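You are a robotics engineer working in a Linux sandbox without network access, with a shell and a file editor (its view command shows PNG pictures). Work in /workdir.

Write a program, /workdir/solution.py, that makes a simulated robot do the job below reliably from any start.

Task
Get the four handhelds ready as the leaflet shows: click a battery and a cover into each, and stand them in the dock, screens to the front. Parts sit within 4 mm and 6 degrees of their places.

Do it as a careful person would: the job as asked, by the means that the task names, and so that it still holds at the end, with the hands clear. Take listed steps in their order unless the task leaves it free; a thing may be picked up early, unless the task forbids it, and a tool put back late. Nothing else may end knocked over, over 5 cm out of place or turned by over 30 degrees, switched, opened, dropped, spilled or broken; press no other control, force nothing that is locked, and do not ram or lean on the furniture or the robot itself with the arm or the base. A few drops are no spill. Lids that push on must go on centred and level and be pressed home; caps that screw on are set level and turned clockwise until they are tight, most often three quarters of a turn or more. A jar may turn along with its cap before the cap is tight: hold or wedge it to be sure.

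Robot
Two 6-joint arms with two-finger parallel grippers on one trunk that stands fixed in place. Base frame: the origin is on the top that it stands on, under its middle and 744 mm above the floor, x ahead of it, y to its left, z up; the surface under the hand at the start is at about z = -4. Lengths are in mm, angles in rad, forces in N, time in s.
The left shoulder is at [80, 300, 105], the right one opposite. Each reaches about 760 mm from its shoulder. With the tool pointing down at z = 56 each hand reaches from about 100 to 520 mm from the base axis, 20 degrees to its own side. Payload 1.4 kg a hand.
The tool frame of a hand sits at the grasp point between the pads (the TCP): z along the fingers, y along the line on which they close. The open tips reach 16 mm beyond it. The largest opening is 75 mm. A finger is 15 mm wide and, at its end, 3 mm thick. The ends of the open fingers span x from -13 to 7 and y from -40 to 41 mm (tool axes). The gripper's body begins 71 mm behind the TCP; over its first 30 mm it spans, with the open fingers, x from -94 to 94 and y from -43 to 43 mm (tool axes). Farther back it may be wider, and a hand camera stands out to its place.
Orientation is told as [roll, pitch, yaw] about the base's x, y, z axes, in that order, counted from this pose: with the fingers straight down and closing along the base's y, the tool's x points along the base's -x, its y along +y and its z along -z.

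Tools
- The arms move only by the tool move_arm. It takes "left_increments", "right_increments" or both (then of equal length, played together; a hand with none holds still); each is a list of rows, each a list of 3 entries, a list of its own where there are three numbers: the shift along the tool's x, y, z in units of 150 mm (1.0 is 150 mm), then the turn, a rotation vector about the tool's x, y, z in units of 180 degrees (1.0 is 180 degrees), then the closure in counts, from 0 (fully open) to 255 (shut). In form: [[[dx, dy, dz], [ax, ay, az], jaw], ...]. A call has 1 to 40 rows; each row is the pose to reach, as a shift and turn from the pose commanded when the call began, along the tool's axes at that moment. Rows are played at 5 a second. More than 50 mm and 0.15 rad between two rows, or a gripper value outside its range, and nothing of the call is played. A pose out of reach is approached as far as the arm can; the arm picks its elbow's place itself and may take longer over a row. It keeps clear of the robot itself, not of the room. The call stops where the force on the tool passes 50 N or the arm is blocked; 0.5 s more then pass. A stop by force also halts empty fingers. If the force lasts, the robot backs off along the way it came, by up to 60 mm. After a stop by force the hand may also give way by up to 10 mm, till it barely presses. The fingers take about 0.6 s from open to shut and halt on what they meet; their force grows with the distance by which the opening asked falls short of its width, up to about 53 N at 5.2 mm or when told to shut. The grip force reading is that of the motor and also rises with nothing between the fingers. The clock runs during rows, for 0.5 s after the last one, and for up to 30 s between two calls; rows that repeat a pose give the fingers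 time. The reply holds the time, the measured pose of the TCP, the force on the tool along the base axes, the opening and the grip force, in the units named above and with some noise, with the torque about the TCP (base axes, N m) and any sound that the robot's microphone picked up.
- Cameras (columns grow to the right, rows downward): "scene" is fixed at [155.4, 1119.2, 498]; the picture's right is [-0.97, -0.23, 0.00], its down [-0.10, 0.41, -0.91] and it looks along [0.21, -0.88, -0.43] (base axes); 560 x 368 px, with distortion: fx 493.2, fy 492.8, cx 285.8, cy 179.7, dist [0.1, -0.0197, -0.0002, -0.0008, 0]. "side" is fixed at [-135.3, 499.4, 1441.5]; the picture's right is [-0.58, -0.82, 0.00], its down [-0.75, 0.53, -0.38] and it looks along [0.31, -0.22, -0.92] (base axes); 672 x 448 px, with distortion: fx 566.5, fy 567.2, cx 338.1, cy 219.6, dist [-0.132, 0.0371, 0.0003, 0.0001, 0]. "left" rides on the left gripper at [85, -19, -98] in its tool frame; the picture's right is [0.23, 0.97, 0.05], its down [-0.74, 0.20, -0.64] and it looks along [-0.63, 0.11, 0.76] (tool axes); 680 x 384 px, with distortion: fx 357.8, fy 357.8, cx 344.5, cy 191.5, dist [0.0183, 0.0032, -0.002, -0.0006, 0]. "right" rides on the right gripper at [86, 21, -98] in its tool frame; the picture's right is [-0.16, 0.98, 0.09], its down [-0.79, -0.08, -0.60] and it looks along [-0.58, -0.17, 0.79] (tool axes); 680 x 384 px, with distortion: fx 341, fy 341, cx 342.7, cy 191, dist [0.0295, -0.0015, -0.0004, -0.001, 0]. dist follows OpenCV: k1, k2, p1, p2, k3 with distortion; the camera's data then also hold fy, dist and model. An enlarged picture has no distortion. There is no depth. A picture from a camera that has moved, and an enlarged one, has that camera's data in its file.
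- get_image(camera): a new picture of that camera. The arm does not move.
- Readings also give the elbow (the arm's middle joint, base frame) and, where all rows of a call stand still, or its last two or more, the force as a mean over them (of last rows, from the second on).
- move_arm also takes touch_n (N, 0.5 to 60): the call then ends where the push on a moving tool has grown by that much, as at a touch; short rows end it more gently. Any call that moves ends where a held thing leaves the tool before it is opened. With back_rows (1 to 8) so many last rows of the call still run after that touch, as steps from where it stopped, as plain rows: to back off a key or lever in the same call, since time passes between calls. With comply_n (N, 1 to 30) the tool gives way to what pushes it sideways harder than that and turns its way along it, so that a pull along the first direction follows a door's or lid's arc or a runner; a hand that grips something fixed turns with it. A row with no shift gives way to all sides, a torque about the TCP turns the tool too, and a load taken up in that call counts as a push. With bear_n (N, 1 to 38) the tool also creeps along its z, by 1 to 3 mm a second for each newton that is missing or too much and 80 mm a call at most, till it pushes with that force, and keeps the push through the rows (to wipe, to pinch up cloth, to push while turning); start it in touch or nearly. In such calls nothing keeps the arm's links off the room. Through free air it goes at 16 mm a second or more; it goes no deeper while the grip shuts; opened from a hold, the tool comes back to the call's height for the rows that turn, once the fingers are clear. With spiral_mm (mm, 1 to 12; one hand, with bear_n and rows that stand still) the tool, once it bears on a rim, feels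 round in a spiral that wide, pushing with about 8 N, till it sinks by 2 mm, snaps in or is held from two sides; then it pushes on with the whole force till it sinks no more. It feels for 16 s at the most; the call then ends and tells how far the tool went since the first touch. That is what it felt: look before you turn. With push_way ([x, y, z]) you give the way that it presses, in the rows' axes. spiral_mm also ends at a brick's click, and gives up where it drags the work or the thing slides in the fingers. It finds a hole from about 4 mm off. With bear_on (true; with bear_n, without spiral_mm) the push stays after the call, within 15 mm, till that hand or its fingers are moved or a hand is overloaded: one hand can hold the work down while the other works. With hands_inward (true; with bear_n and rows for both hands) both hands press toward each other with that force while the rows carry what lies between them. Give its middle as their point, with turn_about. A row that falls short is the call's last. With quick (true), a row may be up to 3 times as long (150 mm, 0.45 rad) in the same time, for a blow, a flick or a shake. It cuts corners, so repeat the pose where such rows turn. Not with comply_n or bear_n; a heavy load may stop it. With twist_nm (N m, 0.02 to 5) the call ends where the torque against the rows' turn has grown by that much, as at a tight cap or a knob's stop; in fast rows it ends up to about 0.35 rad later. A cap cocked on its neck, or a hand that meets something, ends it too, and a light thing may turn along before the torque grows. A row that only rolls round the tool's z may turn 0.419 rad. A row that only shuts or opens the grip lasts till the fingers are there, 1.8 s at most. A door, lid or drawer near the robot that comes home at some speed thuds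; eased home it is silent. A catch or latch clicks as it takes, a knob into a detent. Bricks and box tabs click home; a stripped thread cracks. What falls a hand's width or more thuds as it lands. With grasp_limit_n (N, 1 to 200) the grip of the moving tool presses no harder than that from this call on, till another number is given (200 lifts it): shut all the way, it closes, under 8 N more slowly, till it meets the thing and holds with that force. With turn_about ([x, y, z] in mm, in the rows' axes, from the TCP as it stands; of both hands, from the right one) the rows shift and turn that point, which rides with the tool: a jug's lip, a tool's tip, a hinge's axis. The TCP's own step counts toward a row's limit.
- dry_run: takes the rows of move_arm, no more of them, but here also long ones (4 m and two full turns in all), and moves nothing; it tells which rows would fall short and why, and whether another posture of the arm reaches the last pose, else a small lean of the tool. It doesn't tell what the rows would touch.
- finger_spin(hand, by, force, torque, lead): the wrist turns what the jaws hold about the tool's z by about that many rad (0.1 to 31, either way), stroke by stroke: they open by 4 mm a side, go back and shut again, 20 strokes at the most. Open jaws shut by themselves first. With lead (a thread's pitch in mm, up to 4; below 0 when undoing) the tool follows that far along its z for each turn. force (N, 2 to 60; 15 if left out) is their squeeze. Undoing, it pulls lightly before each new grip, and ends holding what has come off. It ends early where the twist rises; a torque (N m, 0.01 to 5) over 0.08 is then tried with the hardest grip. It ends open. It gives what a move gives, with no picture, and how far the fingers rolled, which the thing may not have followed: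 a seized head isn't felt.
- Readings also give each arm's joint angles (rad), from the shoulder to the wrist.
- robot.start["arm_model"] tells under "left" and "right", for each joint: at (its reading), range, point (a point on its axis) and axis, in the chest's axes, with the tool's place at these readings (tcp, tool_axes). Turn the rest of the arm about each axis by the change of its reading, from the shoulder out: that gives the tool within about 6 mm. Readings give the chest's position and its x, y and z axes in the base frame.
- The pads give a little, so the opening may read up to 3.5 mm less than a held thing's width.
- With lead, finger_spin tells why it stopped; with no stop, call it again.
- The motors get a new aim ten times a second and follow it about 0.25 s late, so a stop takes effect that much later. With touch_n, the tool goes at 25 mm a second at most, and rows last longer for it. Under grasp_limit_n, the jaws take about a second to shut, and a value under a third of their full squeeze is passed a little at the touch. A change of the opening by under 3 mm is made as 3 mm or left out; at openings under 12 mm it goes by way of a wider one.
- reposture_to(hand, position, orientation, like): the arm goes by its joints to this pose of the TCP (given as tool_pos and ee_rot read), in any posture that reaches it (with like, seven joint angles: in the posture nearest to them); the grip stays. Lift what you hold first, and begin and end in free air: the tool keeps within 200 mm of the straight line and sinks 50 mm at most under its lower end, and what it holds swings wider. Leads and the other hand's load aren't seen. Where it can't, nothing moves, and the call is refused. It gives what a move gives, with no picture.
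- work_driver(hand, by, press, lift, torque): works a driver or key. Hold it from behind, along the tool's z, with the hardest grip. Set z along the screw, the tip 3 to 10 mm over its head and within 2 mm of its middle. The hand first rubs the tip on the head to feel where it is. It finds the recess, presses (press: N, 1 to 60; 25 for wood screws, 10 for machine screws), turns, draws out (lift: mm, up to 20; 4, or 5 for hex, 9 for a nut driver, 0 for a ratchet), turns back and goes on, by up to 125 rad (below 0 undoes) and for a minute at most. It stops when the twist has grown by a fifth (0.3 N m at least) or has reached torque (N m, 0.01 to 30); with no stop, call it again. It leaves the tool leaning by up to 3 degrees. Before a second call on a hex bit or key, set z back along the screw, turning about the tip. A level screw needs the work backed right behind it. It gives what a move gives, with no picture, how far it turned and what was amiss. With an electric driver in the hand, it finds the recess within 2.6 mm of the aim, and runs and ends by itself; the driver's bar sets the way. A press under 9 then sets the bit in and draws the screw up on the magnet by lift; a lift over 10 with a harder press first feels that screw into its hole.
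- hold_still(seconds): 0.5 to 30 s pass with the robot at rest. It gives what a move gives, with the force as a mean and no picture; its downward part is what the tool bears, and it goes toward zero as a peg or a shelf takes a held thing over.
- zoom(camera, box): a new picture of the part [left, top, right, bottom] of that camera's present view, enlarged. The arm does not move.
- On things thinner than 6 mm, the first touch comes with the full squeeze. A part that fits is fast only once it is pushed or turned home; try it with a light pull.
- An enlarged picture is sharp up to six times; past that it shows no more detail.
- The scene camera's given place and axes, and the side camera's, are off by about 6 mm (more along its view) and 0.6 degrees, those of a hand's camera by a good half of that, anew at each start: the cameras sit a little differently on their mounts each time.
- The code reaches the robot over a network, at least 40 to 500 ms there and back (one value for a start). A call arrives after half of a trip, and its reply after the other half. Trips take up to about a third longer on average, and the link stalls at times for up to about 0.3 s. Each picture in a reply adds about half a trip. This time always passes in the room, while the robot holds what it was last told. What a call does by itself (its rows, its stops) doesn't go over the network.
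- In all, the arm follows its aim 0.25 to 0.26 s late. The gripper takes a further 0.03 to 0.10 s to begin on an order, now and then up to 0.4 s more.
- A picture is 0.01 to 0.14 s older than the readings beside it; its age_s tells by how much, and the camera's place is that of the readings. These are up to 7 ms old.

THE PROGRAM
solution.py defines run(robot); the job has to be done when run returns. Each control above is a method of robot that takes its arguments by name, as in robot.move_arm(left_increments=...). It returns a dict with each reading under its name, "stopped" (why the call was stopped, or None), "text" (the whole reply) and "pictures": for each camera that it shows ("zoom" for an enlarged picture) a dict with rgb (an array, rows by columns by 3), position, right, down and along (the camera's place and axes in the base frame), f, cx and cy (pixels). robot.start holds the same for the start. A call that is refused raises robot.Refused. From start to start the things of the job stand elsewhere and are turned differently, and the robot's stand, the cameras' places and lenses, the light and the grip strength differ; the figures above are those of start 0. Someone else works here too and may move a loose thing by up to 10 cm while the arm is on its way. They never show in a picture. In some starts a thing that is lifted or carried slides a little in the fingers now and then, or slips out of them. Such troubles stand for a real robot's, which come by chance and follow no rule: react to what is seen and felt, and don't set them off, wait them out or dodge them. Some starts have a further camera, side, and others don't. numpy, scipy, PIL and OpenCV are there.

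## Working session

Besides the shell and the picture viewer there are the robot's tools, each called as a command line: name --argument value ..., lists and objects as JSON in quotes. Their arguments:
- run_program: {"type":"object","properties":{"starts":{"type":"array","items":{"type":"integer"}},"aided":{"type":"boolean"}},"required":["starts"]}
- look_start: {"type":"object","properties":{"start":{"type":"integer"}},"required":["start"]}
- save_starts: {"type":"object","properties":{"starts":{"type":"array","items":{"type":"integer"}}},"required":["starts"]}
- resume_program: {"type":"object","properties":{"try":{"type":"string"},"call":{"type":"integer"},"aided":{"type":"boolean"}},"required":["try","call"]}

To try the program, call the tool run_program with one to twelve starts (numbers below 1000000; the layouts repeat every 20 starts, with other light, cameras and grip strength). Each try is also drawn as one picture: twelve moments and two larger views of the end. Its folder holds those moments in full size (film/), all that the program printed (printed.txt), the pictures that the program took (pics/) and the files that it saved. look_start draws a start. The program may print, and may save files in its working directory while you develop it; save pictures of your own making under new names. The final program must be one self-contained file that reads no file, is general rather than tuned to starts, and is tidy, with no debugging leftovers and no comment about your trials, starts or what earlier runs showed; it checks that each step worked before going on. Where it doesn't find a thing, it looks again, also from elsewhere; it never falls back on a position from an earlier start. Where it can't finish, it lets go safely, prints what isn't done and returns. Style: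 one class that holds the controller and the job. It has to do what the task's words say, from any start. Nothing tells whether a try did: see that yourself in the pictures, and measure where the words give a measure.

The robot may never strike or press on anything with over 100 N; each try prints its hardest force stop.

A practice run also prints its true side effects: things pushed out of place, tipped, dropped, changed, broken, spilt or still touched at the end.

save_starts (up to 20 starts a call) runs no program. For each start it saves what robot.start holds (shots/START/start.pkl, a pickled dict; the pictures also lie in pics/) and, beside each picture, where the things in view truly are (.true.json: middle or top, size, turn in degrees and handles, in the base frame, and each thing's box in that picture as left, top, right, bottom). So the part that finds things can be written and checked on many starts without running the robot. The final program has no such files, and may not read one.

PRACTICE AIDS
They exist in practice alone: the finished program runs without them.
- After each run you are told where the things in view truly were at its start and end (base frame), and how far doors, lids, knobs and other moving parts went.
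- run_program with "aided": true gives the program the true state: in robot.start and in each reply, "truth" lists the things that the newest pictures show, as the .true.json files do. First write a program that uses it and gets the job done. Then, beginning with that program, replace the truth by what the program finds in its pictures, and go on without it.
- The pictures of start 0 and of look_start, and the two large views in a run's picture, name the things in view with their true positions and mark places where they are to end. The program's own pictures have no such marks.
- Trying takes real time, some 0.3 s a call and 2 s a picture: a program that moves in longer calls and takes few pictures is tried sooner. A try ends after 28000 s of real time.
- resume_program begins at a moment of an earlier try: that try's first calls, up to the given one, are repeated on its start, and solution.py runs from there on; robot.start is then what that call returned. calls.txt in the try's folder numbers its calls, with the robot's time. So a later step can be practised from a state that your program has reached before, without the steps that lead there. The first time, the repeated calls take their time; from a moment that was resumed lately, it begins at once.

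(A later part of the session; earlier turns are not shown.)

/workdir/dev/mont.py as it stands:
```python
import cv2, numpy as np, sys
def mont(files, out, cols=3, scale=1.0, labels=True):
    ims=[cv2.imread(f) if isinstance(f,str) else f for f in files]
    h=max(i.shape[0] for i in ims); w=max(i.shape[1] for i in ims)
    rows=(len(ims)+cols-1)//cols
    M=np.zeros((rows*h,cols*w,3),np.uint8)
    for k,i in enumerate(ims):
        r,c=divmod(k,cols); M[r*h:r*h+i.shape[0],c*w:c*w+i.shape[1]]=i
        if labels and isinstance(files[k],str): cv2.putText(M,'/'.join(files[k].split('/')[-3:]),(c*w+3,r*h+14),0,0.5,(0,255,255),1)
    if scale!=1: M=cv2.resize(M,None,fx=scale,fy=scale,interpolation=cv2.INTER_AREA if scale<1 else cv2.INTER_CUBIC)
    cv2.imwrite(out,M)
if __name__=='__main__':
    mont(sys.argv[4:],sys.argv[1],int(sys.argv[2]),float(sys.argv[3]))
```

run_program --starts '[152,153,154,155,156,157,158,159,175,178,194,197]'

```text
start 152: the program ran to its end; ended at 909 s after 526 calls; force stops 0; side effects: none; picture: runs/034_start152/film.png
truly, at the start (base frame, mm): charging dock middle [459.0, 13.0, 26.0], turned -105.0 degrees; handheld middle [242.0, 168.0, 12.0], turned 78.0 degrees; handheld middle [242.0, 72.0, 12.0], turned 70.0 degrees; handheld middle [242.0, -22.0, 12.0], turned -87.0 degrees; handheld middle [241.0, -117.0, 12.0], turned 96.0 degrees; battery middle [249.0, 391.0, 10.0], turned -124.0 degrees; battery cover middle [223.0, -241.0, 7.0], turned -176.0 degrees; battery middle [264.0, 298.0, 7.0], turned -86.0 degrees; battery cover middle [230.0, -315.0, 7.0], turned 83.0 degrees; battery middle [345.0, 375.0, 7.0], turned -96.0 degrees; battery cover middle [325.0, -235.0, 7.0], turned 149.0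 degrees; battery middle [324.0, 305.0, 7.0], turned 6.0 degrees; battery cover middle [313.0, -325.0, 7.0], turned 72.0 degrees; battery tray middle [298.0, 336.0, 2.0], turned -97.0 degrees; cover tray middle [270.0, -277.0, 3.0], turned -96.0 degrees; leaflet middle [555.0, 458.0, 131.0], turned -102.0 degrees
truly, at the end (base frame, mm): charging dock middle [459.0, 13.0, 26.0], turned -105.0 degrees; handheld middle [480.0, 49.0, 92.0], turned 75.0 degrees; handheld middle [459.0, -29.0, 92.0], turned 75.0 degrees; handheld middle [501.0, 126.0, 92.0], turned 75.0 degrees; handheld middle [438.0, -105.0, 92.0], turned 75.0 degrees; battery middle [448.0, -108.0, 90.0], turned 75.0 degrees; battery cover middle [453.0, -109.0, 88.0], turned 75.0 degrees; battery middle [491.0, 46.0, 89.0], turned 75.0 degrees; battery cover middle [495.0, 45.0, 88.0], turned 75.0 degrees; battery middle [511.0, 123.0, 90.0], turned 75.0 degrees; battery cover middle [516.0, 122.0, 88.0], turned -105.0 degrees; battery middle [469.0, -31.0, 90.0], turned 75.0 degrees; battery cover middle [474.0, -33.0, 88.0], turned -105.0 degrees; battery tray middle [298.0, 336.0, 2.0], turned -97.0 degrees; cover tray middle [270.0, -277.0, 3.0], turned -95.0 degrees; teal t-shirt middle [253.0, -533.0, 37.0], its own corners (two of the hem, then the upper outer ends) [[243.0, -498.0, 3.0], [228.0, -520.0, 3.0], [266.0, -607.0, 2.0], [193.0, -429.0, 2.0]], the middle of its top edge [285.0, -481.0, 4.0], 19% lying open
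All four handhelds stand in the dock.

start 153: the program ran to its end; ended at 952 s after 597 calls; force stops 0; side effects: none; picture: runs/034_start153/film.png
truly, at the start (base frame, mm): charging dock middle [424.0, 186.0, 26.0], turned -82.0 degrees; handheld middle [240.0, 294.0, 10.0], turned 98.0 degrees; handheld middle [252.0, 213.0, 10.0], turned 96.0 degrees; handheld middle [269.0, 133.0, 10.0], turned -82.0 degrees; handheld middle [274.0, 53.0, 10.0], turned 108.0 degrees; battery middle [188.0, 480.0, 6.0], turned -90.0 degrees; battery cover middle [260.0, -95.0, 5.0], turned 1.0 degrees; battery middle [210.0, 406.0, 6.0], turned -118.0 degrees; battery cover middle [276.0, -177.0, 5.0], turned 107.0 degrees; battery middle [256.0, 521.0, 6.0], turned 166.0 degrees; battery cover middle [351.0, -90.0, 5.0], turned -73.0 degrees; battery middle [283.0, 454.0, 6.0], turned -33.0 degrees; battery cover middle [354.0, -175.0, 5.0], turned 180.0 degrees; teal t-shirt middle [335.0, -401.0, 35.0], its own corners (two of the hem, then the upper outer ends) [[319.0, -368.0, 1.0], [308.0, -393.0, 1.0], [361.0, -471.0, 0.0], [256.0, -310.0, 0.0]], the middle of its top edge [357.0, -343.0, 2.0], 19% lying open; returns basket middle [329.0, -396.0, 17.0], turned -83.0 degrees; folded orange t-shirt middle [612.0, -348.0, 55.0], turned -83.0 degrees
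truly, at the end (base frame, mm): charging dock middle [424.0, 186.0, 26.0], turned -82.0 degrees; handheld middle [440.0, 146.0, 94.0], turned 97.0 degrees; handheld middle [454.0, 64.0, 94.0], turned 98.0 degrees; handheld middle [418.0, 311.0, 94.0], turned 98.0 degrees; handheld middle [430.0, 228.0, 94.0], turned 98.0 degrees; battery middle [428.0, 312.0, 92.0], turned 98.0 degrees; battery cover middle [470.0, 66.0, 91.0], turned 98.0 degrees; battery middle [465.0, 65.0, 92.0], turned 98.0 degrees; battery cover middle [446.0, 231.0, 91.0], turned 98.0 degrees; battery middle [441.0, 230.0, 92.0], turned 99.0 degrees; battery cover middle [456.0, 148.0, 91.0], turned -82.0 degrees; battery middle [450.0, 147.0, 92.0], turned 98.0 degrees; battery cover middle [434.0, 313.0, 90.0], turned -82.0 degrees; teal t-shirt middle [335.0, -401.0, 35.0], its own corners (two of the hem, then the upper outer ends) [[319.0, -368.0, 1.0], [308.0, -393.0, 1.0], [361.0, -471.0, 0.0], [256.0, -310.0, 0.0]], the middle of its top edge [357.0, -343.0, 2.0], 19% lying open; battery tray middle [231.0, 466.0, 0.0], turned -67.0 degrees; returns basket middle [329.0, -396.0, 17.0], turned -83.0 degrees
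Setback: a cover is no longer at its place.
All four handhelds stand in the dock.

start 154: the program ran to its end; ended at 619 s after 538 calls; force stops 0; side effects: none; picture: runs/034_start154/film.png
truly, at the start (base frame, mm): charging dock middle [451.0, 0.0, 30.0], turned -94.0 degrees; handheld middle [278.0, 131.0, 14.0], turned -103.0 degrees; handheld middle [276.0, 47.0, 14.0], turned 89.0 degrees; handheld middle [270.0, -28.0, 14.0], turned 92.0 degrees; handheld middle [273.0, -122.0, 14.0], turned 89.0 degrees; battery middle [234.0, 352.0, 10.0], turned 102.0 degrees; battery cover middle [261.0, -242.0, 9.0], turned 92.0 degrees; battery middle [271.0, 268.0, 10.0], turned 99.0 degrees; battery cover middle [249.0, -322.0, 9.0], turned -82.0 degrees; battery middle [324.0, 360.0, 10.0], turned 96.0 degrees; battery cover middle [361.0, -257.0, 9.0], turned -115.0 degrees; battery middle [338.0, 294.0, 10.0], turned 103.0 degrees; battery cover middle [339.0, -334.0, 9.0], turned 155.0 degrees; cover tray middle [299.0, -290.0, 5.0], turned -100.0 degrees; battery tray middle [292.0, 321.0, 4.0], turned -72.0 degrees; leaflet middle [590.0, 426.0, 136.0], turned -91.0 degrees
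truly, at the end (base frame, mm): charging dock middle [451.0, 0.0, 30.0], turned -94.0 degrees; handheld middle [455.0, -127.0, 99.0], turned 86.0 degrees; handheld middle [460.0, -43.0, 99.0], turned 86.0 degrees; handheld middle [465.0, 41.0, 99.0], turned 86.0 degrees; handheld middle [471.0, 125.0, 99.0], turned 86.0 degrees; battery middle [471.0, -43.0, 97.0], turned 86.0 degrees; battery cover middle [487.0, 124.0, 95.0], turned 86.0 degrees; battery middle [476.0, 40.0, 96.0], turned 86.0 degrees; battery cover middle [481.0, 40.0, 95.0], turned -93.0 degrees; battery middle [481.0, 124.0, 97.0], turned 86.0 degrees; battery cover middle [476.0, -44.0, 95.0], turned -94.0 degrees; battery middle [466.0, -128.0, 97.0], turned 86.0 degrees; battery cover middle [471.0, -128.0, 95.0], turned 86.0 degrees; battery tray middle [292.0, 321.0, 4.0], turned -72.0 degrees; cover tray middle [298.0, -290.0, 5.0], turned -100.0 degrees; green plug middle [184.0, 566.0, 4.0], turned -111.0 degrees
All four handhelds stand in the dock.

start 155: the program ran to its end; ended at 955 s after 594 calls; force stops 0; side effects: none; picture: runs/034_start155/film.png
truly, at the start (base frame, mm): charging dock middle [452.0, 75.0, 28.0], turned -72.0 degrees; handheld middle [231.0, 179.0, 13.0], turned 99.0 degrees; handheld middle [233.0, 106.0, 13.0], turned 90.0 degrees; handheld middle [242.0, -3.0, 13.0], turned 99.0 degrees; handheld middle [244.0, -82.0, 13.0], turned 93.0 degrees; battery middle [213.0, 417.0, 9.0], turned 2.0 degrees; battery cover middle [264.0, -225.0, 8.0], turned 83.0 degrees; battery middle [188.0, 344.0, 9.0], turned 78.0 degrees; battery cover middle [249.0, -313.0, 8.0], turned 75.0 degrees; battery middle [285.0, 410.0,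 9.0], turned -110.0 degrees; battery cover middle [346.0, -215.0, 8.0], turned -37.0 degrees; battery middle [276.0, 350.0, 9.0], turned -94.0 degrees; battery cover middle [355.0, -295.0, 8.0], turned -78.0 degrees; cover tray middle [298.0, -260.0, 4.0], turned -90.0 degrees; leaflet middle [459.0, 498.0, 126.0], turned -80.0 degrees; battery tray middle [246.0, 379.0, 4.0], turned -93.0 degrees
truly, at the end (base frame, mm): charging dock middle [452.0, 75.0, 28.0], turned -72.0 degrees; handheld middle [502.0, -37.0, 94.0], turned 108.0 degrees; handheld middle [476.0, 40.0, 94.0], turned 108.0 degrees; handheld middle [425.0, 193.0, 94.0], turned 108.0 degrees; handheld middle [451.0, 116.0, 94.0], turned 108.0 degrees; battery middle [435.0, 196.0, 92.0], turned 108.0 degrees; battery cover middle [516.0, -32.0, 91.0], turned -71.0 degrees; battery middle [486.0, 43.0, 92.0], turned 108.0 degrees; battery cover middle [491.0, 45.0, 91.0], turned -72.0 degrees; battery middle [460.0, 120.0, 92.0], turned 108.0 degrees; battery cover middle [440.0, 197.0, 91.0], turned -72.0 degrees; battery middle [511.0, -33.0, 92.0], turned 109.0 degrees; battery cover middle [465.0, 121.0, 91.0], turned -71.0 degrees; battery tray middle [246.0, 379.0, 4.0], turned -93.0 degrees; cover tray middle [298.0, -261.0, 4.0], turned -90.0 degrees; teal t-shirt middle [330.0, -503.0, 39.0], its own corners (two of the hem, then the upper outer ends) [[315.0, -470.0, 5.0], [303.0, -495.0, 5.0], [354.0, -574.0, 4.0], [254.0, -410.0, 4.0]], the middle of its top edge [354.0, -447.0, 6.0], 19% lying open
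Setback: the left arm has no free way.
Setback: the left arm has no free way.
Setback: the left arm has no free way.
Setback: the left arm has no free way.
All four handhelds stand in the dock.

start 156: the program ran to its end; ended at 593 s after 530 calls; force stops 0; side effects: none; picture: runs/034_start156/film.png
truly, at the start (base frame, mm): charging dock middle [481.0, 128.0, 23.0], turned -87.0 degrees; handheld middle [277.0, 258.0, 8.0], turned -95.0 degrees; handheld middle [274.0, 181.0, 8.0], turned 88.0 degrees; handheld middle [271.0, 103.0, 8.0], turned 88.0 degrees; handheld middle [275.0, 12.0, 8.0], turned 90.0 degrees; battery middle [232.0, 464.0, 4.0], turned -14.0 degrees; battery cover middle [275.0, -152.0, 3.0], turned 16.0 degrees; battery middle [255.0, 386.0, 4.0], turned 49.0 degrees; battery cover middle [295.0, -223.0, 3.0], turned 111.0 degrees; battery middle [317.0, 467.0, 4.0], turned 101.0 degrees; battery cover middle [380.0, -118.0, 3.0], turned -102.0 degrees; battery middle [328.0, 395.0, 4.0], turned 114.0 degrees; battery cover middle [396.0, -203.0, 3.0], turned 42.0 degrees; teal t-shirt middle [334.0, -450.0, 34.0], its own corners (two of the hem, then the upper outer ends) [[321.0, -417.0, -1.0], [308.0, -441.0, -1.0], [356.0, -522.0, -1.0], [263.0, -354.0, -1.0]], the middle of its top edge [361.0, -395.0, 1.0], 19% lying open; cover tray middle [328.0, -173.0, -1.0], turned -81.0 degrees; returns basket middle [329.0, -445.0, 16.0], turned -88.0 degrees
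truly, at the end (base frame, mm): charging dock middle [481.0, 128.0, 23.0], turned -87.0 degrees; handheld middle [494.0, 89.0, 89.0], turned 93.0 degrees; handheld middle [499.0, 9.0, 89.0], turned 93.0 degrees; handheld middle [490.0, 169.0, 89.0], turned 93.0 degrees; handheld middle [486.0, 249.0, 89.0], turned 93.0 degrees; battery middle [504.0, 90.0, 87.0], turned 93.0 degrees; battery cover middle [515.0, 10.0, 86.0], turned 93.0 degrees; battery middle [501.0, 169.0, 87.0], turned 93.0 degrees; battery cover middle [510.0, 90.0, 86.0], turned 93.0 degrees; battery middle [496.0, 250.0, 87.0], turned 93.0 degrees; battery cover middle [501.0, 250.0, 86.0], turned -87.0 degrees; battery middle [510.0, 9.0, 87.0], turned 93.0 degrees; battery cover middle [506.0, 170.0, 86.0], turned 93.0 degrees; battery tray middle [280.0, 431.0, -2.0], turned -79.0 degrees; teal t-shirt middle [334.0, -450.0, 34.0], its own corners (two of the hem, then the upper outer ends) [[321.0, -417.0, -1.0], [308.0, -441.0, -1.0], [356.0, -522.0, -1.0], [263.0, -354.0, -1.0]], the middle of its top edge [361.0, -395.0, 1.0], 19% lying open; returns basket middle [329.0, -445.0, 16.0], turned -88.0 degrees
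All four handhelds stand in the dock.

start 157: the program ran to its end; ended at 747 s after 550 calls; force stops 0; side effects: none; picture: runs/034_start157/film.png
truly, at the start (base frame, mm): charging dock middle [455.0, 42.0, 20.0], turned -100.0 degrees; handheld middle [224.0, 172.0, 5.0], turned 95.0 degrees; handheld middle [246.0, 92.0, 5.0], turned -88.0 degrees; handheld middle [256.0, 7.0, 5.0], turned -106.0 degrees; handheld middle [271.0, -95.0, 5.0], turned 94.0 degrees; battery middle [180.0, 358.0, 1.0], turned 5.0 degrees; battery cover middle [266.0, -246.0, 0.0], turned 122.0 degrees; battery middle [209.0, 290.0, 1.0], turned -109.0 degrees; battery cover middle [255.0, -341.0, 0.0], turned 90.0 degrees; battery middle [280.0, 350.0, 1.0], turned -101.0 degrees; battery cover middle [356.0, -241.0, 0.0], turned -78.0 degrees; battery middle [286.0, 287.0, 1.0], turned 102.0 degrees; battery cover middle [363.0, -323.0, 0.0], turned 48.0 degrees; cover tray middle [310.0, -286.0, -4.0], turned -85.0 degrees; battery tray middle [248.0, 319.0, -5.0], turned -86.0 degrees; leaflet middle [511.0, 481.0, 131.0], turned -85.0 degrees
truly, at the end (base frame, mm): charging dock middle [455.0, 42.0, 20.0], turned -100.0 degrees; handheld middle [446.0, -78.0, 85.0], turned 80.0 degrees; handheld middle [459.0, 1.0, 85.0], turned 80.0 degrees; handheld middle [473.0, 80.0, 85.0], turned 80.0 degrees; handheld middle [486.0, 158.0, 85.0], turned 80.0 degrees; battery middle [469.0, -1.0, 83.0], turned 80.0 degrees; battery cover middle [461.0, -80.0, 82.0], turned -100.0 degrees; battery middle [456.0, -79.0, 83.0], turned 80.0 degrees; battery cover middle [474.0, -2.0, 82.0], turned -100.0 degrees; battery middle [483.0, 78.0,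 83.0], turned 80.0 degrees; battery cover middle [501.0, 156.0, 82.0], turned -100.0 degrees; battery middle [496.0, 157.0, 83.0], turned 80.0 degrees; battery cover middle [488.0, 77.0, 82.0], turned -100.0 degrees; battery tray middle [248.0, 319.0, -5.0], turned -86.0 degrees; cover tray middle [310.0, -286.0, -4.0], turned -85.0 degrees; teal t-shirt middle [335.0, -540.0, 31.0], its own corners (two of the hem, then the upper outer ends) [[320.0, -508.0, -4.0], [308.0, -532.0, -4.0], [361.0, -611.0, -4.0], [258.0, -449.0, -4.0]], the middle of its top edge [358.0, -483.0, -2.0], 19% lying open
Setback: a battery slipped out of the fingers.
All four handhelds stand in the dock.

start 158: the program ran to its end; ended at 757 s after 514 calls; force stops 0; side effects: none; picture: runs/034_start158/film.png
truly, at the start (base frame, mm): charging dock middle [443.0, 184.0, 20.0], turned -76.0 degrees; handheld middle [230.0, 272.0, 5.0], turned 87.0 degrees; handheld middle [246.0, 183.0, 5.0], turned 90.0 degrees; handheld middle [263.0, 86.0, 5.0], turned 112.0 degrees; handheld middle [282.0, 4.0, 5.0], turned 100.0 degrees; battery middle [164.0, 465.0, 1.0], turned -58.0 degrees; battery cover middle [270.0, -125.0, 0.0], turned 176.0 degrees; battery middle [179.0, 390.0, 1.0], turned 83.0 degrees; battery cover middle [273.0, -214.0, 0.0], turned -162.0 degrees; battery middle [246.0, 467.0, 1.0], turned 89.0 degrees; battery cover middle [365.0, -116.0, 0.0], turned 62.0 degrees; battery middle [267.0, 411.0, 1.0], turned 82.0 degrees; battery cover middle [376.0, -191.0, 0.0], turned -78.0 degrees; teal t-shirt middle [344.0, -421.0, 31.0], its own corners (two of the hem, then the upper outer ends) [[328.0, -388.0, -4.0], [317.0, -413.0,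 -4.0], [370.0, -491.0, -4.0], [265.0, -330.0, -4.0]], the middle of its top edge [366.0, -364.0, -2.0], 19% lying open; returns basket middle [338.0, -416.0, 13.0], turned -83.0 degrees; cover tray middle [317.0, -161.0, -4.0], turned -84.0 degrees
truly, at the end (base frame, mm): charging dock middle [443.0, 184.0, 20.0], turned -76.0 degrees; handheld middle [484.0, 68.0, 87.0], turned 104.0 degrees; handheld middle [464.0, 147.0, 87.0], turned 104.0 degrees; handheld middle [424.0, 305.0, 87.0], turned 104.0 degrees; handheld middle [444.0, 225.0, 87.0], turned 104.0 degrees; battery middle [435.0, 307.0, 85.0], turned 104.0 degrees; battery cover middle [479.0, 151.0, 84.0], turned -76.0 degrees; battery middle [474.0, 150.0, 85.0], turned 104.0 degrees; battery cover middle [459.0, 229.0, 84.0], turned 104.0 degrees; battery middle [455.0, 228.0, 85.0], turned 104.0 degrees; battery cover middle [499.0, 72.0, 84.0], turned 104.0 degrees; battery middle [494.0, 71.0, 85.0], turned 104.0 degrees; battery cover middle [439.0, 308.0, 84.0], turned -76.0 degrees; battery tray middle [213.0, 438.0, -4.0], turned -87.0 degrees; teal t-shirt middle [344.0, -421.0, 31.0], its own corners (two of the hem, then the upper outer ends) [[328.0, -388.0, -4.0], [317.0, -413.0, -4.0], [370.0, -491.0, -4.0], [265.0, -330.0, -4.0]], the middle of its top edge [366.0, -364.0, -2.0], 19% lying open; returns basket middle [338.0, -416.0, 13.0], turned -83.0 degrees
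Setback: the left hand was held up.
All four handhelds stand in the dock.

start 159: the program ran to its end; ended at 862 s after 541 calls; force stops 0; side effects: none; picture: runs/034_start159/film.png
truly, at the start (base frame, mm): charging dock middle [465.0, 7.0, 24.0], turned -91.0 degrees; handheld middle [300.0, 152.0, 9.0], turned 81.0 degrees; handheld middle [272.0, 77.0, 9.0], turned 72.0 degrees; handheld middle [265.0, 0.0, 9.0], turned 84.0 degrees; handheld middle [240.0, -74.0, 9.0], turned 74.0 degrees; battery middle [263.0, 380.0, 5.0], turned 32.0 degrees; battery cover middle [238.0, -226.0, 4.0], turned 83.0 degrees; battery middle [276.0, 293.0, 5.0], turned 22.0 degrees; battery cover middle [227.0, -315.0, 4.0], turned 167.0 degrees; battery middle [330.0, 396.0, 5.0], turned -99.0 degrees; battery cover middle [339.0, -263.0, 4.0], turned 98.0 degrees; battery middle [343.0, 322.0, 5.0], turned -120.0 degrees; battery cover middle [336.0, -335.0, 4.0], turned -6.0 degrees; cover tray middle [283.0, -287.0, 0.0], turned -97.0 degrees; battery tray middle [297.0, 341.0, -1.0], turned -78.0 degrees; leaflet middle [568.0, 430.0, 125.0], turned -101.0 degrees
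truly, at the end (base frame, mm): charging dock middle [465.0, 7.0, 24.0], turned -91.0 degrees; handheld middle [476.0, -34.0, 89.0], turned 89.0 degrees; handheld middle [475.0, -113.0, 89.0], turned 89.0 degrees; handheld middle [477.0, 46.0, 89.0], turned 89.0 degrees; handheld middle [478.0, 126.0, 89.0], turned 89.0 degrees; battery middle [487.0, 46.0, 87.0], turned 89.0 degrees; battery cover middle [492.0, 46.0, 86.0], turned 89.0 degrees; battery cover middle [493.0, 126.0, 86.0], turned 89.0 degrees; battery middle [488.0, 126.0, 87.0], turned 89.0 degrees; battery cover middle [490.0, -113.0, 86.0], turned -91.0 degrees; battery middle [487.0, -34.0, 87.0], turned 89.0 degrees; battery cover middle [491.0, -34.0, 86.0], turned 89.0 degrees; cover tray middle [283.0, -287.0, 0.0], turned -97.0 degrees; battery tray middle [297.0, 341.0, -1.0], turned -78.0 degrees; teal t-shirt middle [271.0, -545.0, 34.0], its own corners (two of the hem, then the upper outer ends) [[260.0, -511.0, 0.0], [246.0, -534.0, 0.0], [287.0, -619.0, 0.0], [207.0, -444.0, -1.0]], the middle of its top edge [302.0, -492.0, 2.0], 19% lying open; returns basket middle [267.0, -539.0, 16.0], turned -92.0 degrees
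Setback: a battery slipped out of the fingers.
All four handhelds stand in the dock.

start 175: the program ran to its end; ended at 777 s after 568 calls; force stops 0; side effects: none; picture: runs/034_start175/film.png
truly, at the start (base frame, mm): charging dock middle [452.0, 75.0, 28.0], turned -72.0 degrees; handheld middle [231.0, 179.0, 13.0], turned 99.0 degrees; handheld middle [233.0, 106.0, 13.0], turned 90.0 degrees; handheld middle [242.0, -3.0, 13.0], turned 99.0 degrees; handheld middle [244.0, -82.0, 13.0], turned 93.0 degrees; battery middle [213.0, 417.0, 9.0], turned 2.0 degrees; battery cover middle [264.0, -225.0, 8.0], turned 83.0 degrees; battery middle [188.0, 344.0, 9.0], turned 78.0 degrees; battery cover middle [249.0, -313.0, 8.0], turned 75.0 degrees; battery middle [285.0, 410.0, 9.0], turned -110.0 degrees; battery cover middle [346.0, -215.0, 8.0], turned -37.0 degrees; battery middle [276.0, 350.0, 9.0], turned -94.0 degrees; battery cover middle [355.0, -295.0, 8.0], turned -78.0 degrees; cover tray middle [298.0, -260.0, 4.0], turned -90.0 degrees; leaflet middle [459.0, 498.0, 126.0], turned -80.0 degrees; battery tray middle [246.0, 379.0, 4.0], turned -93.0 degrees
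truly, at the end (base frame, mm): charging dock middle [452.0, 75.0, 28.0], turned -72.0 degrees; handheld middle [476.0, 41.0, 94.0], turned 108.0 degrees; handheld middle [502.0, -36.0, 94.0], turned 108.0 degrees; handheld middle [451.0, 117.0, 94.0], turned 108.0 degrees; handheld middle [425.0, 193.0, 94.0], turned 108.0 degrees; battery middle [460.0, 120.0, 92.0], turned 108.0 degrees; battery cover middle [491.0, 45.0, 91.0], turned -72.0 degrees; battery middle [511.0, -33.0, 92.0], turned 109.0 degrees; battery cover middle [465.0, 121.0, 91.0], turned 109.0 degrees; battery middle [435.0, 196.0, 92.0], turned 109.0 degrees; battery cover middle [516.0, -31.0, 91.0], turned 108.0 degrees; battery middle [486.0, 44.0, 92.0], turned 108.0 degrees; battery cover middle [440.0, 198.0, 91.0], turned -71.0 degrees; battery tray middle [246.0, 379.0, 4.0], turned -93.0 degrees; cover tray middle [297.0, -257.0, 4.0], turned -90.0 degrees; teal t-shirt middle [330.0, -503.0, 39.0], its own corners (two of the hem, then the upper outer ends) [[315.0, -470.0, 5.0], [303.0, -495.0, 5.0], [354.0, -574.0, 4.0], [254.0, -410.0, 4.0]], the middle of its top edge [354.0, -447.0, 6.0], 19% lying open
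Setback: the left arm has no free way.
Setback: the left arm has no free way.
Setback: the left arm has no free way.
Setback: the left arm has no free way.
All four handhelds stand in the dock.

start 178: the program ran to its end; ended at 751 s after 523 calls; force stops 0; side effects: none; picture: runs/034_start178/film.png
truly, at the start (base frame, mm): charging dock middle [443.0, 184.0, 20.0], turned -76.0 degrees; handheld middle [230.0, 272.0, 5.0], turned 87.0 degrees; handheld middle [246.0, 183.0, 5.0], turned 90.0 degrees; handheld middle [263.0, 86.0, 5.0], turned 112.0 degrees; handheld middle [282.0, 4.0, 5.0], turned 100.0 degrees; battery middle [164.0, 465.0, 1.0], turned -58.0 degrees; battery cover middle [270.0, -125.0, 0.0], turned 176.0 degrees; battery middle [179.0, 390.0, 1.0], turned 83.0 degrees; battery cover middle [273.0, -214.0, 0.0], turned -162.0 degrees; battery middle [246.0, 467.0, 1.0], turned 89.0 degrees; battery cover middle [365.0, -116.0, 0.0], turned 62.0 degrees; battery middle [267.0, 411.0, 1.0], turned 82.0 degrees; battery cover middle [376.0, -191.0, 0.0], turned -78.0 degrees; teal t-shirt middle [344.0, -421.0, 31.0], its own corners (two of the hem, then the upper outer ends) [[328.0, -388.0, -4.0], [317.0, -413.0, -4.0], [370.0, -491.0, -4.0], [265.0, -330.0, -4.0]], the middle of its top edge [366.0, -364.0, -2.0], 19% lying open; returns basket middle [338.0, -416.0, 13.0], turned -83.0 degrees; cover tray middle [317.0, -161.0, -4.0], turned -84.0 degrees
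truly, at the end (base frame, mm): charging dock middle [443.0, 184.0, 20.0], turned -76.0 degrees; handheld middle [484.0, 68.0, 87.0], turned 104.0 degrees; handheld middle [464.0, 147.0, 87.0], turned 104.0 degrees; handheld middle [444.0, 226.0, 87.0], turned 104.0 degrees; handheld middle [424.0, 305.0, 87.0], turned 104.0 degrees; battery middle [455.0, 228.0, 85.0], turned 104.0 degrees; battery cover middle [479.0, 151.0, 84.0], turned -76.0 degrees; battery middle [474.0, 150.0, 85.0], turned 104.0 degrees; battery cover middle [439.0, 309.0, 84.0], turned 104.0 degrees; battery middle [434.0, 307.0, 85.0], turned 104.0 degrees; battery cover middle [500.0, 72.0, 84.0], turned -76.0 degrees; battery middle [495.0, 70.0, 85.0], turned 104.0 degrees; battery cover middle [459.0, 229.0, 84.0], turned -76.0 degrees; battery tray middle [215.0, 438.0, -4.0], turned -87.0 degrees; teal t-shirt middle [344.0, -421.0, 31.0], its own corners (two of the hem, then the upper outer ends) [[328.0, -388.0, -4.0], [317.0, -413.0, -4.0], [370.0, -491.0, -4.0], [265.0, -330.0, -4.0]], the middle of its top edge [366.0, -364.0, -2.0], 19% lying open; returns basket middle [338.0, -416.0, 13.0], turned -83.0 degrees
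All four handhelds stand in the dock.

start 194: the program ran to its end; ended at 780 s after 523 calls; force stops 0; side effects: none; picture: runs/034_start194/film.png
truly, at the start (base frame, mm): charging dock middle [451.0, 0.0, 30.0], turned -94.0 degrees; handheld middle [278.0, 131.0, 14.0], turned -103.0 degrees; handheld middle [276.0, 47.0, 14.0], turned 89.0 degrees; handheld middle [270.0, -28.0, 14.0], turned 92.0 degrees; handheld middle [273.0, -122.0, 14.0], turned 89.0 degrees; battery middle [234.0, 352.0, 10.0], turned 102.0 degrees; battery cover middle [261.0, -242.0, 9.0], turned 92.0 degrees; battery middle [271.0, 268.0, 10.0], turned 99.0 degrees; battery cover middle [249.0, -322.0, 9.0], turned -82.0 degrees; battery middle [324.0, 360.0, 10.0], turned 96.0 degrees; battery cover middle [361.0, -257.0, 9.0], turned -115.0 degrees; battery middle [338.0, 294.0, 10.0], turned 103.0 degrees; battery cover middle [339.0, -334.0, 9.0], turned 155.0 degrees; cover tray middle [299.0, -290.0, 5.0], turned -100.0 degrees; battery tray middle [292.0, 321.0, 4.0], turned -72.0 degrees; leaflet middle [590.0, 426.0, 136.0], turned -91.0 degrees
truly, at the end (base frame, mm): charging dock middle [451.0, 0.0, 30.0], turned -94.0 degrees; handheld middle [455.0, -127.0, 99.0], turned 86.0 degrees; handheld middle [460.0, -43.0, 99.0], turned 86.0 degrees; handheld middle [465.0, 41.0, 99.0], turned 86.0 degrees; handheld middle [471.0, 125.0, 99.0], turned 86.0 degrees; battery middle [471.0, -43.0, 96.0], turned 86.0 degrees; battery cover middle [487.0, 124.0, 95.0], turned 86.0 degrees; battery middle [476.0, 40.0, 96.0], turned 86.0 degrees; battery cover middle [476.0, -44.0, 95.0], turned -93.0 degrees; battery middle [482.0,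 124.0, 97.0], turned 86.0 degrees; battery cover middle [481.0, 40.0, 95.0], turned -94.0 degrees; battery middle [465.0, -127.0, 97.0], turned 86.0 degrees; battery cover middle [471.0, -128.0, 95.0], turned 86.0 degrees; battery tray middle [292.0, 321.0, 4.0], turned -72.0 degrees; cover tray middle [299.0, -290.0, 5.0], turned -100.0 degrees; green plug middle [181.0, 567.0, 4.0], turned -112.0 degrees
All four handhelds stand in the dock.

start 197: the program ran to its end; ended at 726 s after 608 calls; force stops 0; side effects: none; picture: runs/034_start197/film.png
truly, at the start (base frame, mm): charging dock middle [455.0, 42.0, 20.0], turned -100.0 degrees; handheld middle [224.0, 172.0, 5.0], turned 95.0 degrees; handheld middle [246.0, 92.0, 5.0], turned -88.0 degrees; handheld middle [256.0, 7.0, 5.0], turned -106.0 degrees; handheld middle [271.0, -95.0, 5.0], turned 94.0 degrees; battery middle [180.0, 358.0, 1.0], turned 5.0 degrees; battery cover middle [266.0, -246.0, 0.0], turned 122.0 degrees; battery middle [209.0, 290.0, 1.0], turned -109.0 degrees; battery cover middle [255.0, -341.0, 0.0], turned 90.0 degrees; battery middle [280.0, 350.0, 1.0], turned -101.0 degrees; battery cover middle [356.0, -241.0, 0.0], turned -78.0 degrees; battery middle [286.0, 287.0, 1.0], turned 102.0 degrees; battery cover middle [363.0, -323.0, 0.0], turned 48.0 degrees; cover tray middle [310.0, -286.0, -4.0], turned -85.0 degrees; battery tray middle [248.0, 319.0, -5.0], turned -86.0 degrees; leaflet middle [511.0, 481.0, 131.0], turned -85.0 degrees
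truly, at the end (base frame, mm): charging dock middle [455.0, 42.0, 20.0], turned -100.0 degrees; handheld middle [446.0, -78.0, 85.0], turned 80.0 degrees; handheld middle [459.0, 1.0, 85.0], turned 80.0 degrees; handheld middle [473.0, 80.0, 85.0], turned 80.0 degrees; handheld middle [486.0, 158.0, 85.0], turned 80.0 degrees; battery middle [469.0, -1.0, 83.0], turned 80.0 degrees; battery cover middle [461.0, -80.0, 82.0], turned -100.0 degrees; battery middle [496.0, 156.0, 83.0], turned 80.0 degrees; battery cover middle [488.0, 77.0, 82.0], turned -100.0 degrees; battery middle [483.0, 78.0, 83.0], turned 80.0 degrees; battery cover middle [474.0, -2.0, 82.0], turned 80.0 degrees; battery middle [456.0, -79.0, 83.0], turned 80.0 degrees; battery cover middle [501.0, 156.0, 82.0], turned 80.0 degrees; battery tray middle [251.0, 317.0, -5.0], turned -87.0 degrees; cover tray middle [308.0, -287.0, -4.0], turned -86.0 degrees; teal t-shirt middle [335.0, -540.0, 31.0], its own corners (two of the hem, then the upper outer ends) [[320.0, -508.0, -4.0], [308.0, -532.0, -4.0], [361.0, -611.0, -4.0], [258.0, -449.0, -4.0]], the middle of its top edge [358.0, -483.0, -2.0], 19% lying open
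Setback: a battery slipped out of the fingers.
Setback: a battery slipped out of the fingers.
Setback: a cover is no longer at its place.
All four handhelds stand in the dock.
```

```bash
cd /workdir && cat dev/pm.py; ls runs/034_start159/pics | wc -l; ls runs/034_start159/pics | head -5; ls runs/034_start159/film; head -5 runs/034_start159/calls.txt; grep -n -i "click\|snap\|thud" runs/034_start159/calls.txt | head -20
```

```text
# pm.py run lo hi : montage of a clean run's own pictures
import sys,glob,cv2,os
from mont import mont
fs=[f for f in sorted(glob.glob(f'/workdir/runs/{sys.argv[1]}/pics/*.png')) if int(sys.argv[2])<=int(os.path.basename(f)[:3])<=int(sys.argv[3])]
ims=[]
for f in fs:
    o=cv2.resize(cv2.imread(f),(680,384)); cv2.putText(o,os.path.basename(f)[:5],(5,50),0,1.8,(0,0,255),4); ims.append(o)
n=min(7,len(ims)) if len(ims)>12 else min(4,len(ims)); mont(ims,'/workdir/dev/m1.png',n,1700/n/680); print(len(ims))
300
000_left.json
000_left.png
000_right.json
000_right.png
000_scene.json
00_0s.png
01_36s.png
02_60s.png
03_125s.png
04_157s.png
05_222s.png
06_281s.png
07_389s.png
08_479s.png
09_655s.png
10_767s.png
11_862s.png
1 0.2 s dry_run
2 2.9 s move_arm
3 3.3 s get_image
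4 4.0 s dry_run
5 6.3 s move_arm
```

View /workdir/runs/034_start159/film.png

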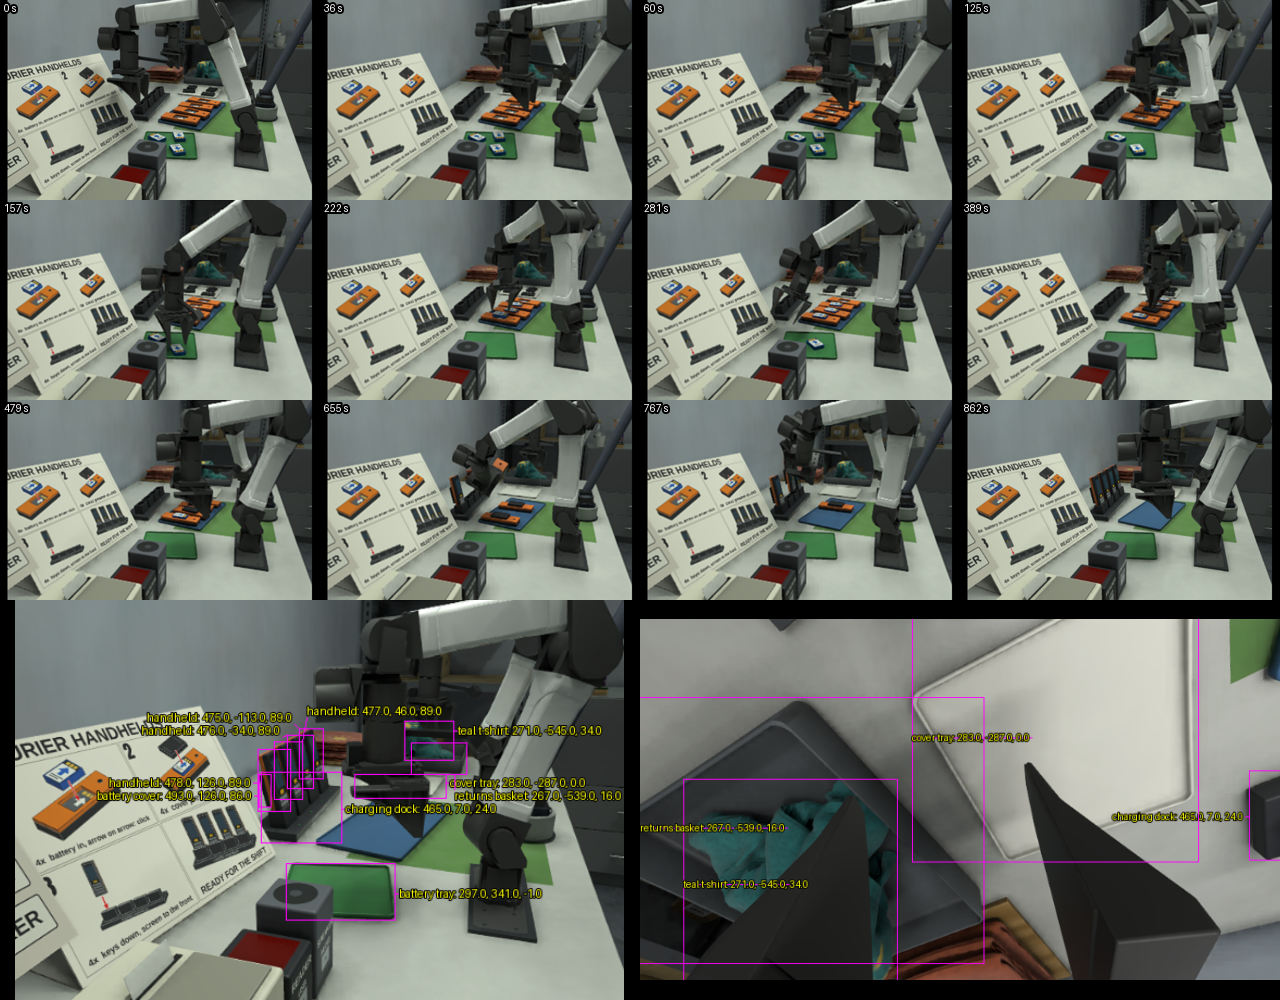

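```bash
cd /workdir/dev && ls ../runs/034_start159/pics/*.png | xargs -n1 basename | tr '\n' ' '; python pm.py 034_start159 52 79
```

```text
000_left.png 000_right.png 000_scene.png 000_side.png 003_left.png 007_left.png 010_left.png 014_left.png 018_left.png 021_left.png 026_left.png 029_left.png 033_left.png 036_right.png 040_right.png 043_right.png 047_right.png 051_right.png 054_right.png 059_right.png 062_right.png 066_right.png 072_left.png 075_left.png 082_left.png 085_left.png 089_left.png 093_left.png 096_left.png 107_left.png 110_left.png 113_left.png 120_left.png 122_left.png 125_left.png 129_left.png 132_left.png 141_left.png 144_left.png 147_left.png 154_left.png 157_left.png 160_left.png 164_left.png 167_left.png 176_left.png 179_left.png 181_left.png 190_left.png 194_left.png 197_left.png 201_left.png 204_left.png 207_left.png 215_left.png 218_left.png 222_left.png 225_left.png 230_right.png 239_right.png 242_right.png 244_right.png 251_right.png 255_right.png 258_right.png 262_right.png 267_left.png 275_left.png 280_right.png 282_right.png 290_right.png 294_right.png 297_right.png 301_right.png 304_right.png 311_right.png 314_right.png 319_right.png 325_right.png 328_right.png 331_right.png 334_right.png 337_right.png 346_right.png 349_right.png 351_right.png 358_right.png 362_right.png 365_right.png 369_right.png 372_right.png 375_right.png 379_right.png 384_left.png 391_left.png 397_right.png 400_right.png 407_right.png 410_left.png 413_left.png 420_right.png 421_left.png 426_left.png 429_right.png 434_right.png 436_right.png 438_right.png 441_right.png 446_left.png 449_left.png 456_left.png 459_right.png 462_right.png 467_left.png 468_right.png 473_right.png 476_left.png 481_left.png 483_left.png 485_left.png 487_left.png 490_left.png 495_left.png 497_left.png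 504_left.png 507_right.png 509_right.png 515_left.png 516_right.png 521_right.png 524_left.png 529_left.png 531_left.png 533_left.png 536_left.png 541_right.png 544_right.png 551_right.png 554_left.png 558_left.png 564_right.png 565_left.png 570_left.png 573_right.png 575_right.png 577_right.png 579_right.png 581_right.png 584_right.png 590_left.png 6
```

View /workdir/dev/m1.png

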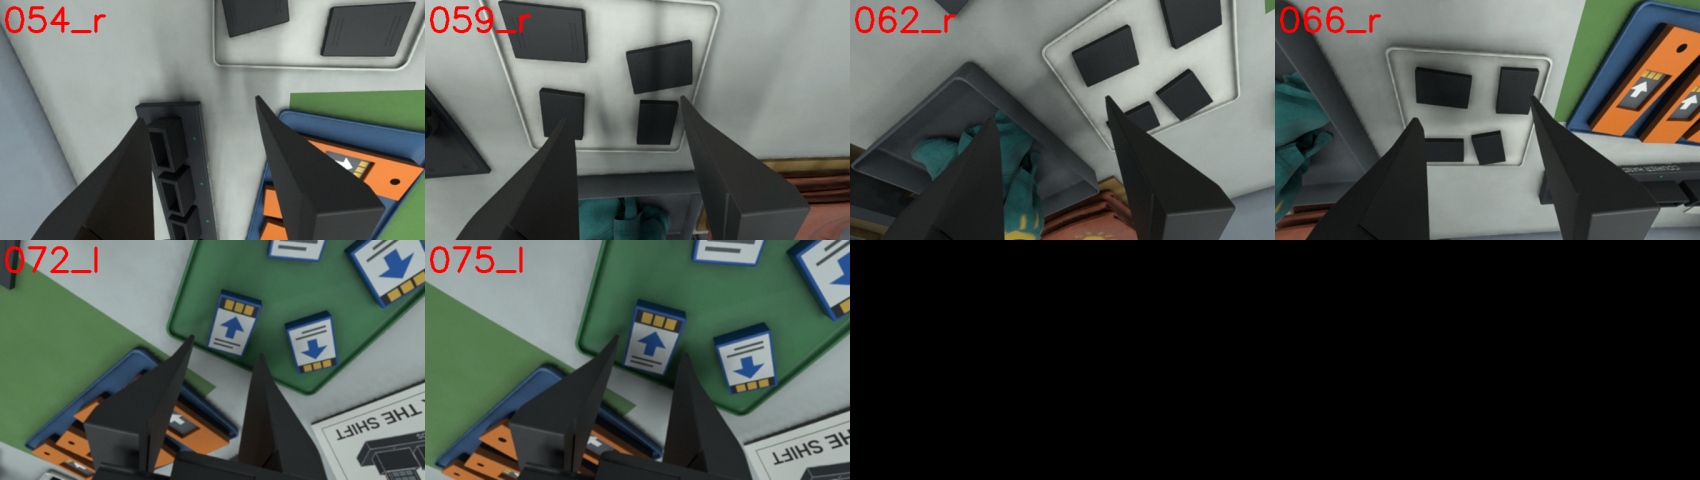

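```bash
cd /workdir/dev && python pm.py 034_start159 176 304
```

```text
30
```

View /workdir/dev/m1.png

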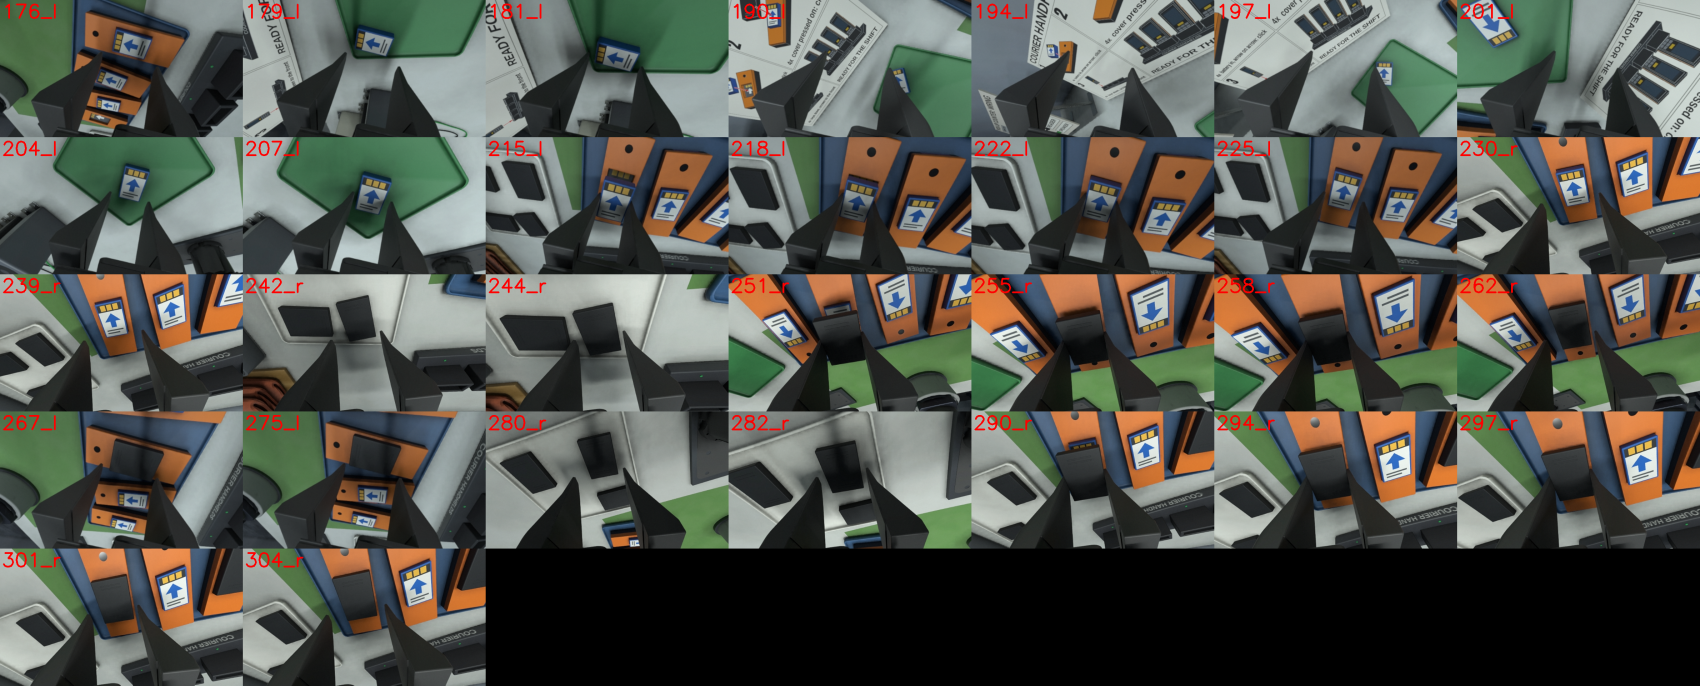

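```bash
cd /workdir && grep -n -B8 -A3 "no free way" runs/032_start115/trace.txt | cut -c1-230 | head -90; cat dev/e5.py; cat mk.sh; ls dev
```

```text
1-#54 t56 PICK L batt[284, 347, 14] g(180,0,y0)
2-#65 t99 INSERT batt[285, 347, 60] emptH[239, 177, 16]  0
3-   #72 l F [-0.1  0.  10. ] z 43.7 op 51.2
4-#76 t113 PRESS batt[239, 178, 32] emptH[240, 178, 16] 
5-   #82 l F [ 2.7 -0.5 11.9] z 53.0 op 13.3
6-   #83 l F [ 0.6  0.  13. ] z 49.5 op 13.3 heard: snap
7-#86 t125 PICK L batt[196, 342, 13] g(180,0,y0)
8-   #87 dry 19 (row 19: the arm would meet the robot's body; short by 48.0 mm and 0.0
9:Setback: the left arm has no free way.
10-#94 t125 PICK L batt[293, 408, 13] g(180,10,y0)
11-#103 t138 INSERT batt[293, 408, 58] emptH[250, -84, 16]  0
12-   misfit [ 1.52 11.82  0.32]
13-#118 t155 PRESS batt[250, -83, 35] emptH[250, -84, 16] 
14-   #128 r F [ 2.2 -1.6 12.6] z 51.8 op 14.5
15-   #129 r F [ 4.5  0.3 21.5] z 50.8 op 14.5
16-   #130 r F [-0.2 -0.3  3.4] z 49.1 op 14.5 heard: snap stopped in row 2 (right hand): the force on the tool passed its limit at 50 N (the readings are from after the stop); the commanded pose is now the measured one
17-#133 t175 PICK L batt[196, 342, 12] g(180,0,y0)
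18-   #136 dry 20 (row 20: the arm would meet the robot's body; short by 51.0 mm and 0.0
19:Setback: the left arm has no free way.
20-#143 t179 PICK L batt[222, 415, 12] g(90,10,y-5)
21-#151 t190 INSERT batt[223, 415, 59] emptH[250, -5, 15]  0
22-Setback INJECT battery
23-#177 t219 PRESS batt[250, -4, 30] emptH[249, -5, 16] 
24-   #184 l F [ 3.  -2.5 11.2] z 48.6 op 13.3 heard: snap
25-#187 t234 PICK L batt[197, 342, 12] g(180,0,y0)
26-   #188 dry 18 (row 17: the arm would meet the robot's body; short by 4.0 mm and 0.03
27:Setback: the left arm has no free way.
28-#195 t234 PICK L batt[197, 342, 12] g(180,-10,y0)
29:Setback: the left arm has no free way.
30-#203 t234 PICK L batt[197, 342, 12] g(0,0,y0)
31-#212 t250 LAY_DOWN batt[197, 341, 57] [130, -90, 8, 0]
32-#221 t264 PICK L batt[131, -91, 8] g(-90,0,y5)
def exp(s):
    import io
    out=io.StringIO()
    try:
        with contextlib.redirect_stdout(out):
            try: s.run()
            finally: show(s)
    finally:
        t=out.getvalue(); open('trace.txt','w').write(t)
        print('\n'.join(l[:110] for l in t.split('\n') if l.startswith(('Setback','Not done','All four','NOVIEW')) or 'heard' in l and 'snap' not in l)[-900:])
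#!/bin/bash
cd /workdir; cat src/[a-y]*.py dev/dbg.py "$@" > solution.py; python -m py_compile solution.py
ba1.pkl
ba1.py
ba2.py
ba2z.py
ba3.pkl
ba3.py
bench.py
calls.py
common.py
crop.py
cut.py
dbg.py
dck.py
dck2.py
det1.py
dk.py
dk3.py
dry.py
e1.py
e10.py
e2.py
e3.py
e4.py
e5.py
e6.py
e7.py
e8.py
e9.py
ed.py
err1.py
err2.py
err3.py
exp_base.py
fe.py
fing.py
fr.py
ft.py
held.py
hm.py
ho.py
je.py
kin0.py
lay.py
lib.py
logs.py
m1.png
m2.png
mem.py
mkbench.py
mont.py
moved.py
near.py
p1.py
pm.py
pole.py
prs.py
prs2.py
rect.py
rel.py
res.py
rf.py
ribs.py
rp.py
sc.py
sim.py
slim.py
sv.py
t1.py
t2.py
t3.py
t4.py
va.py
vp.py
vp2.py
vp3.py
vw.py
```

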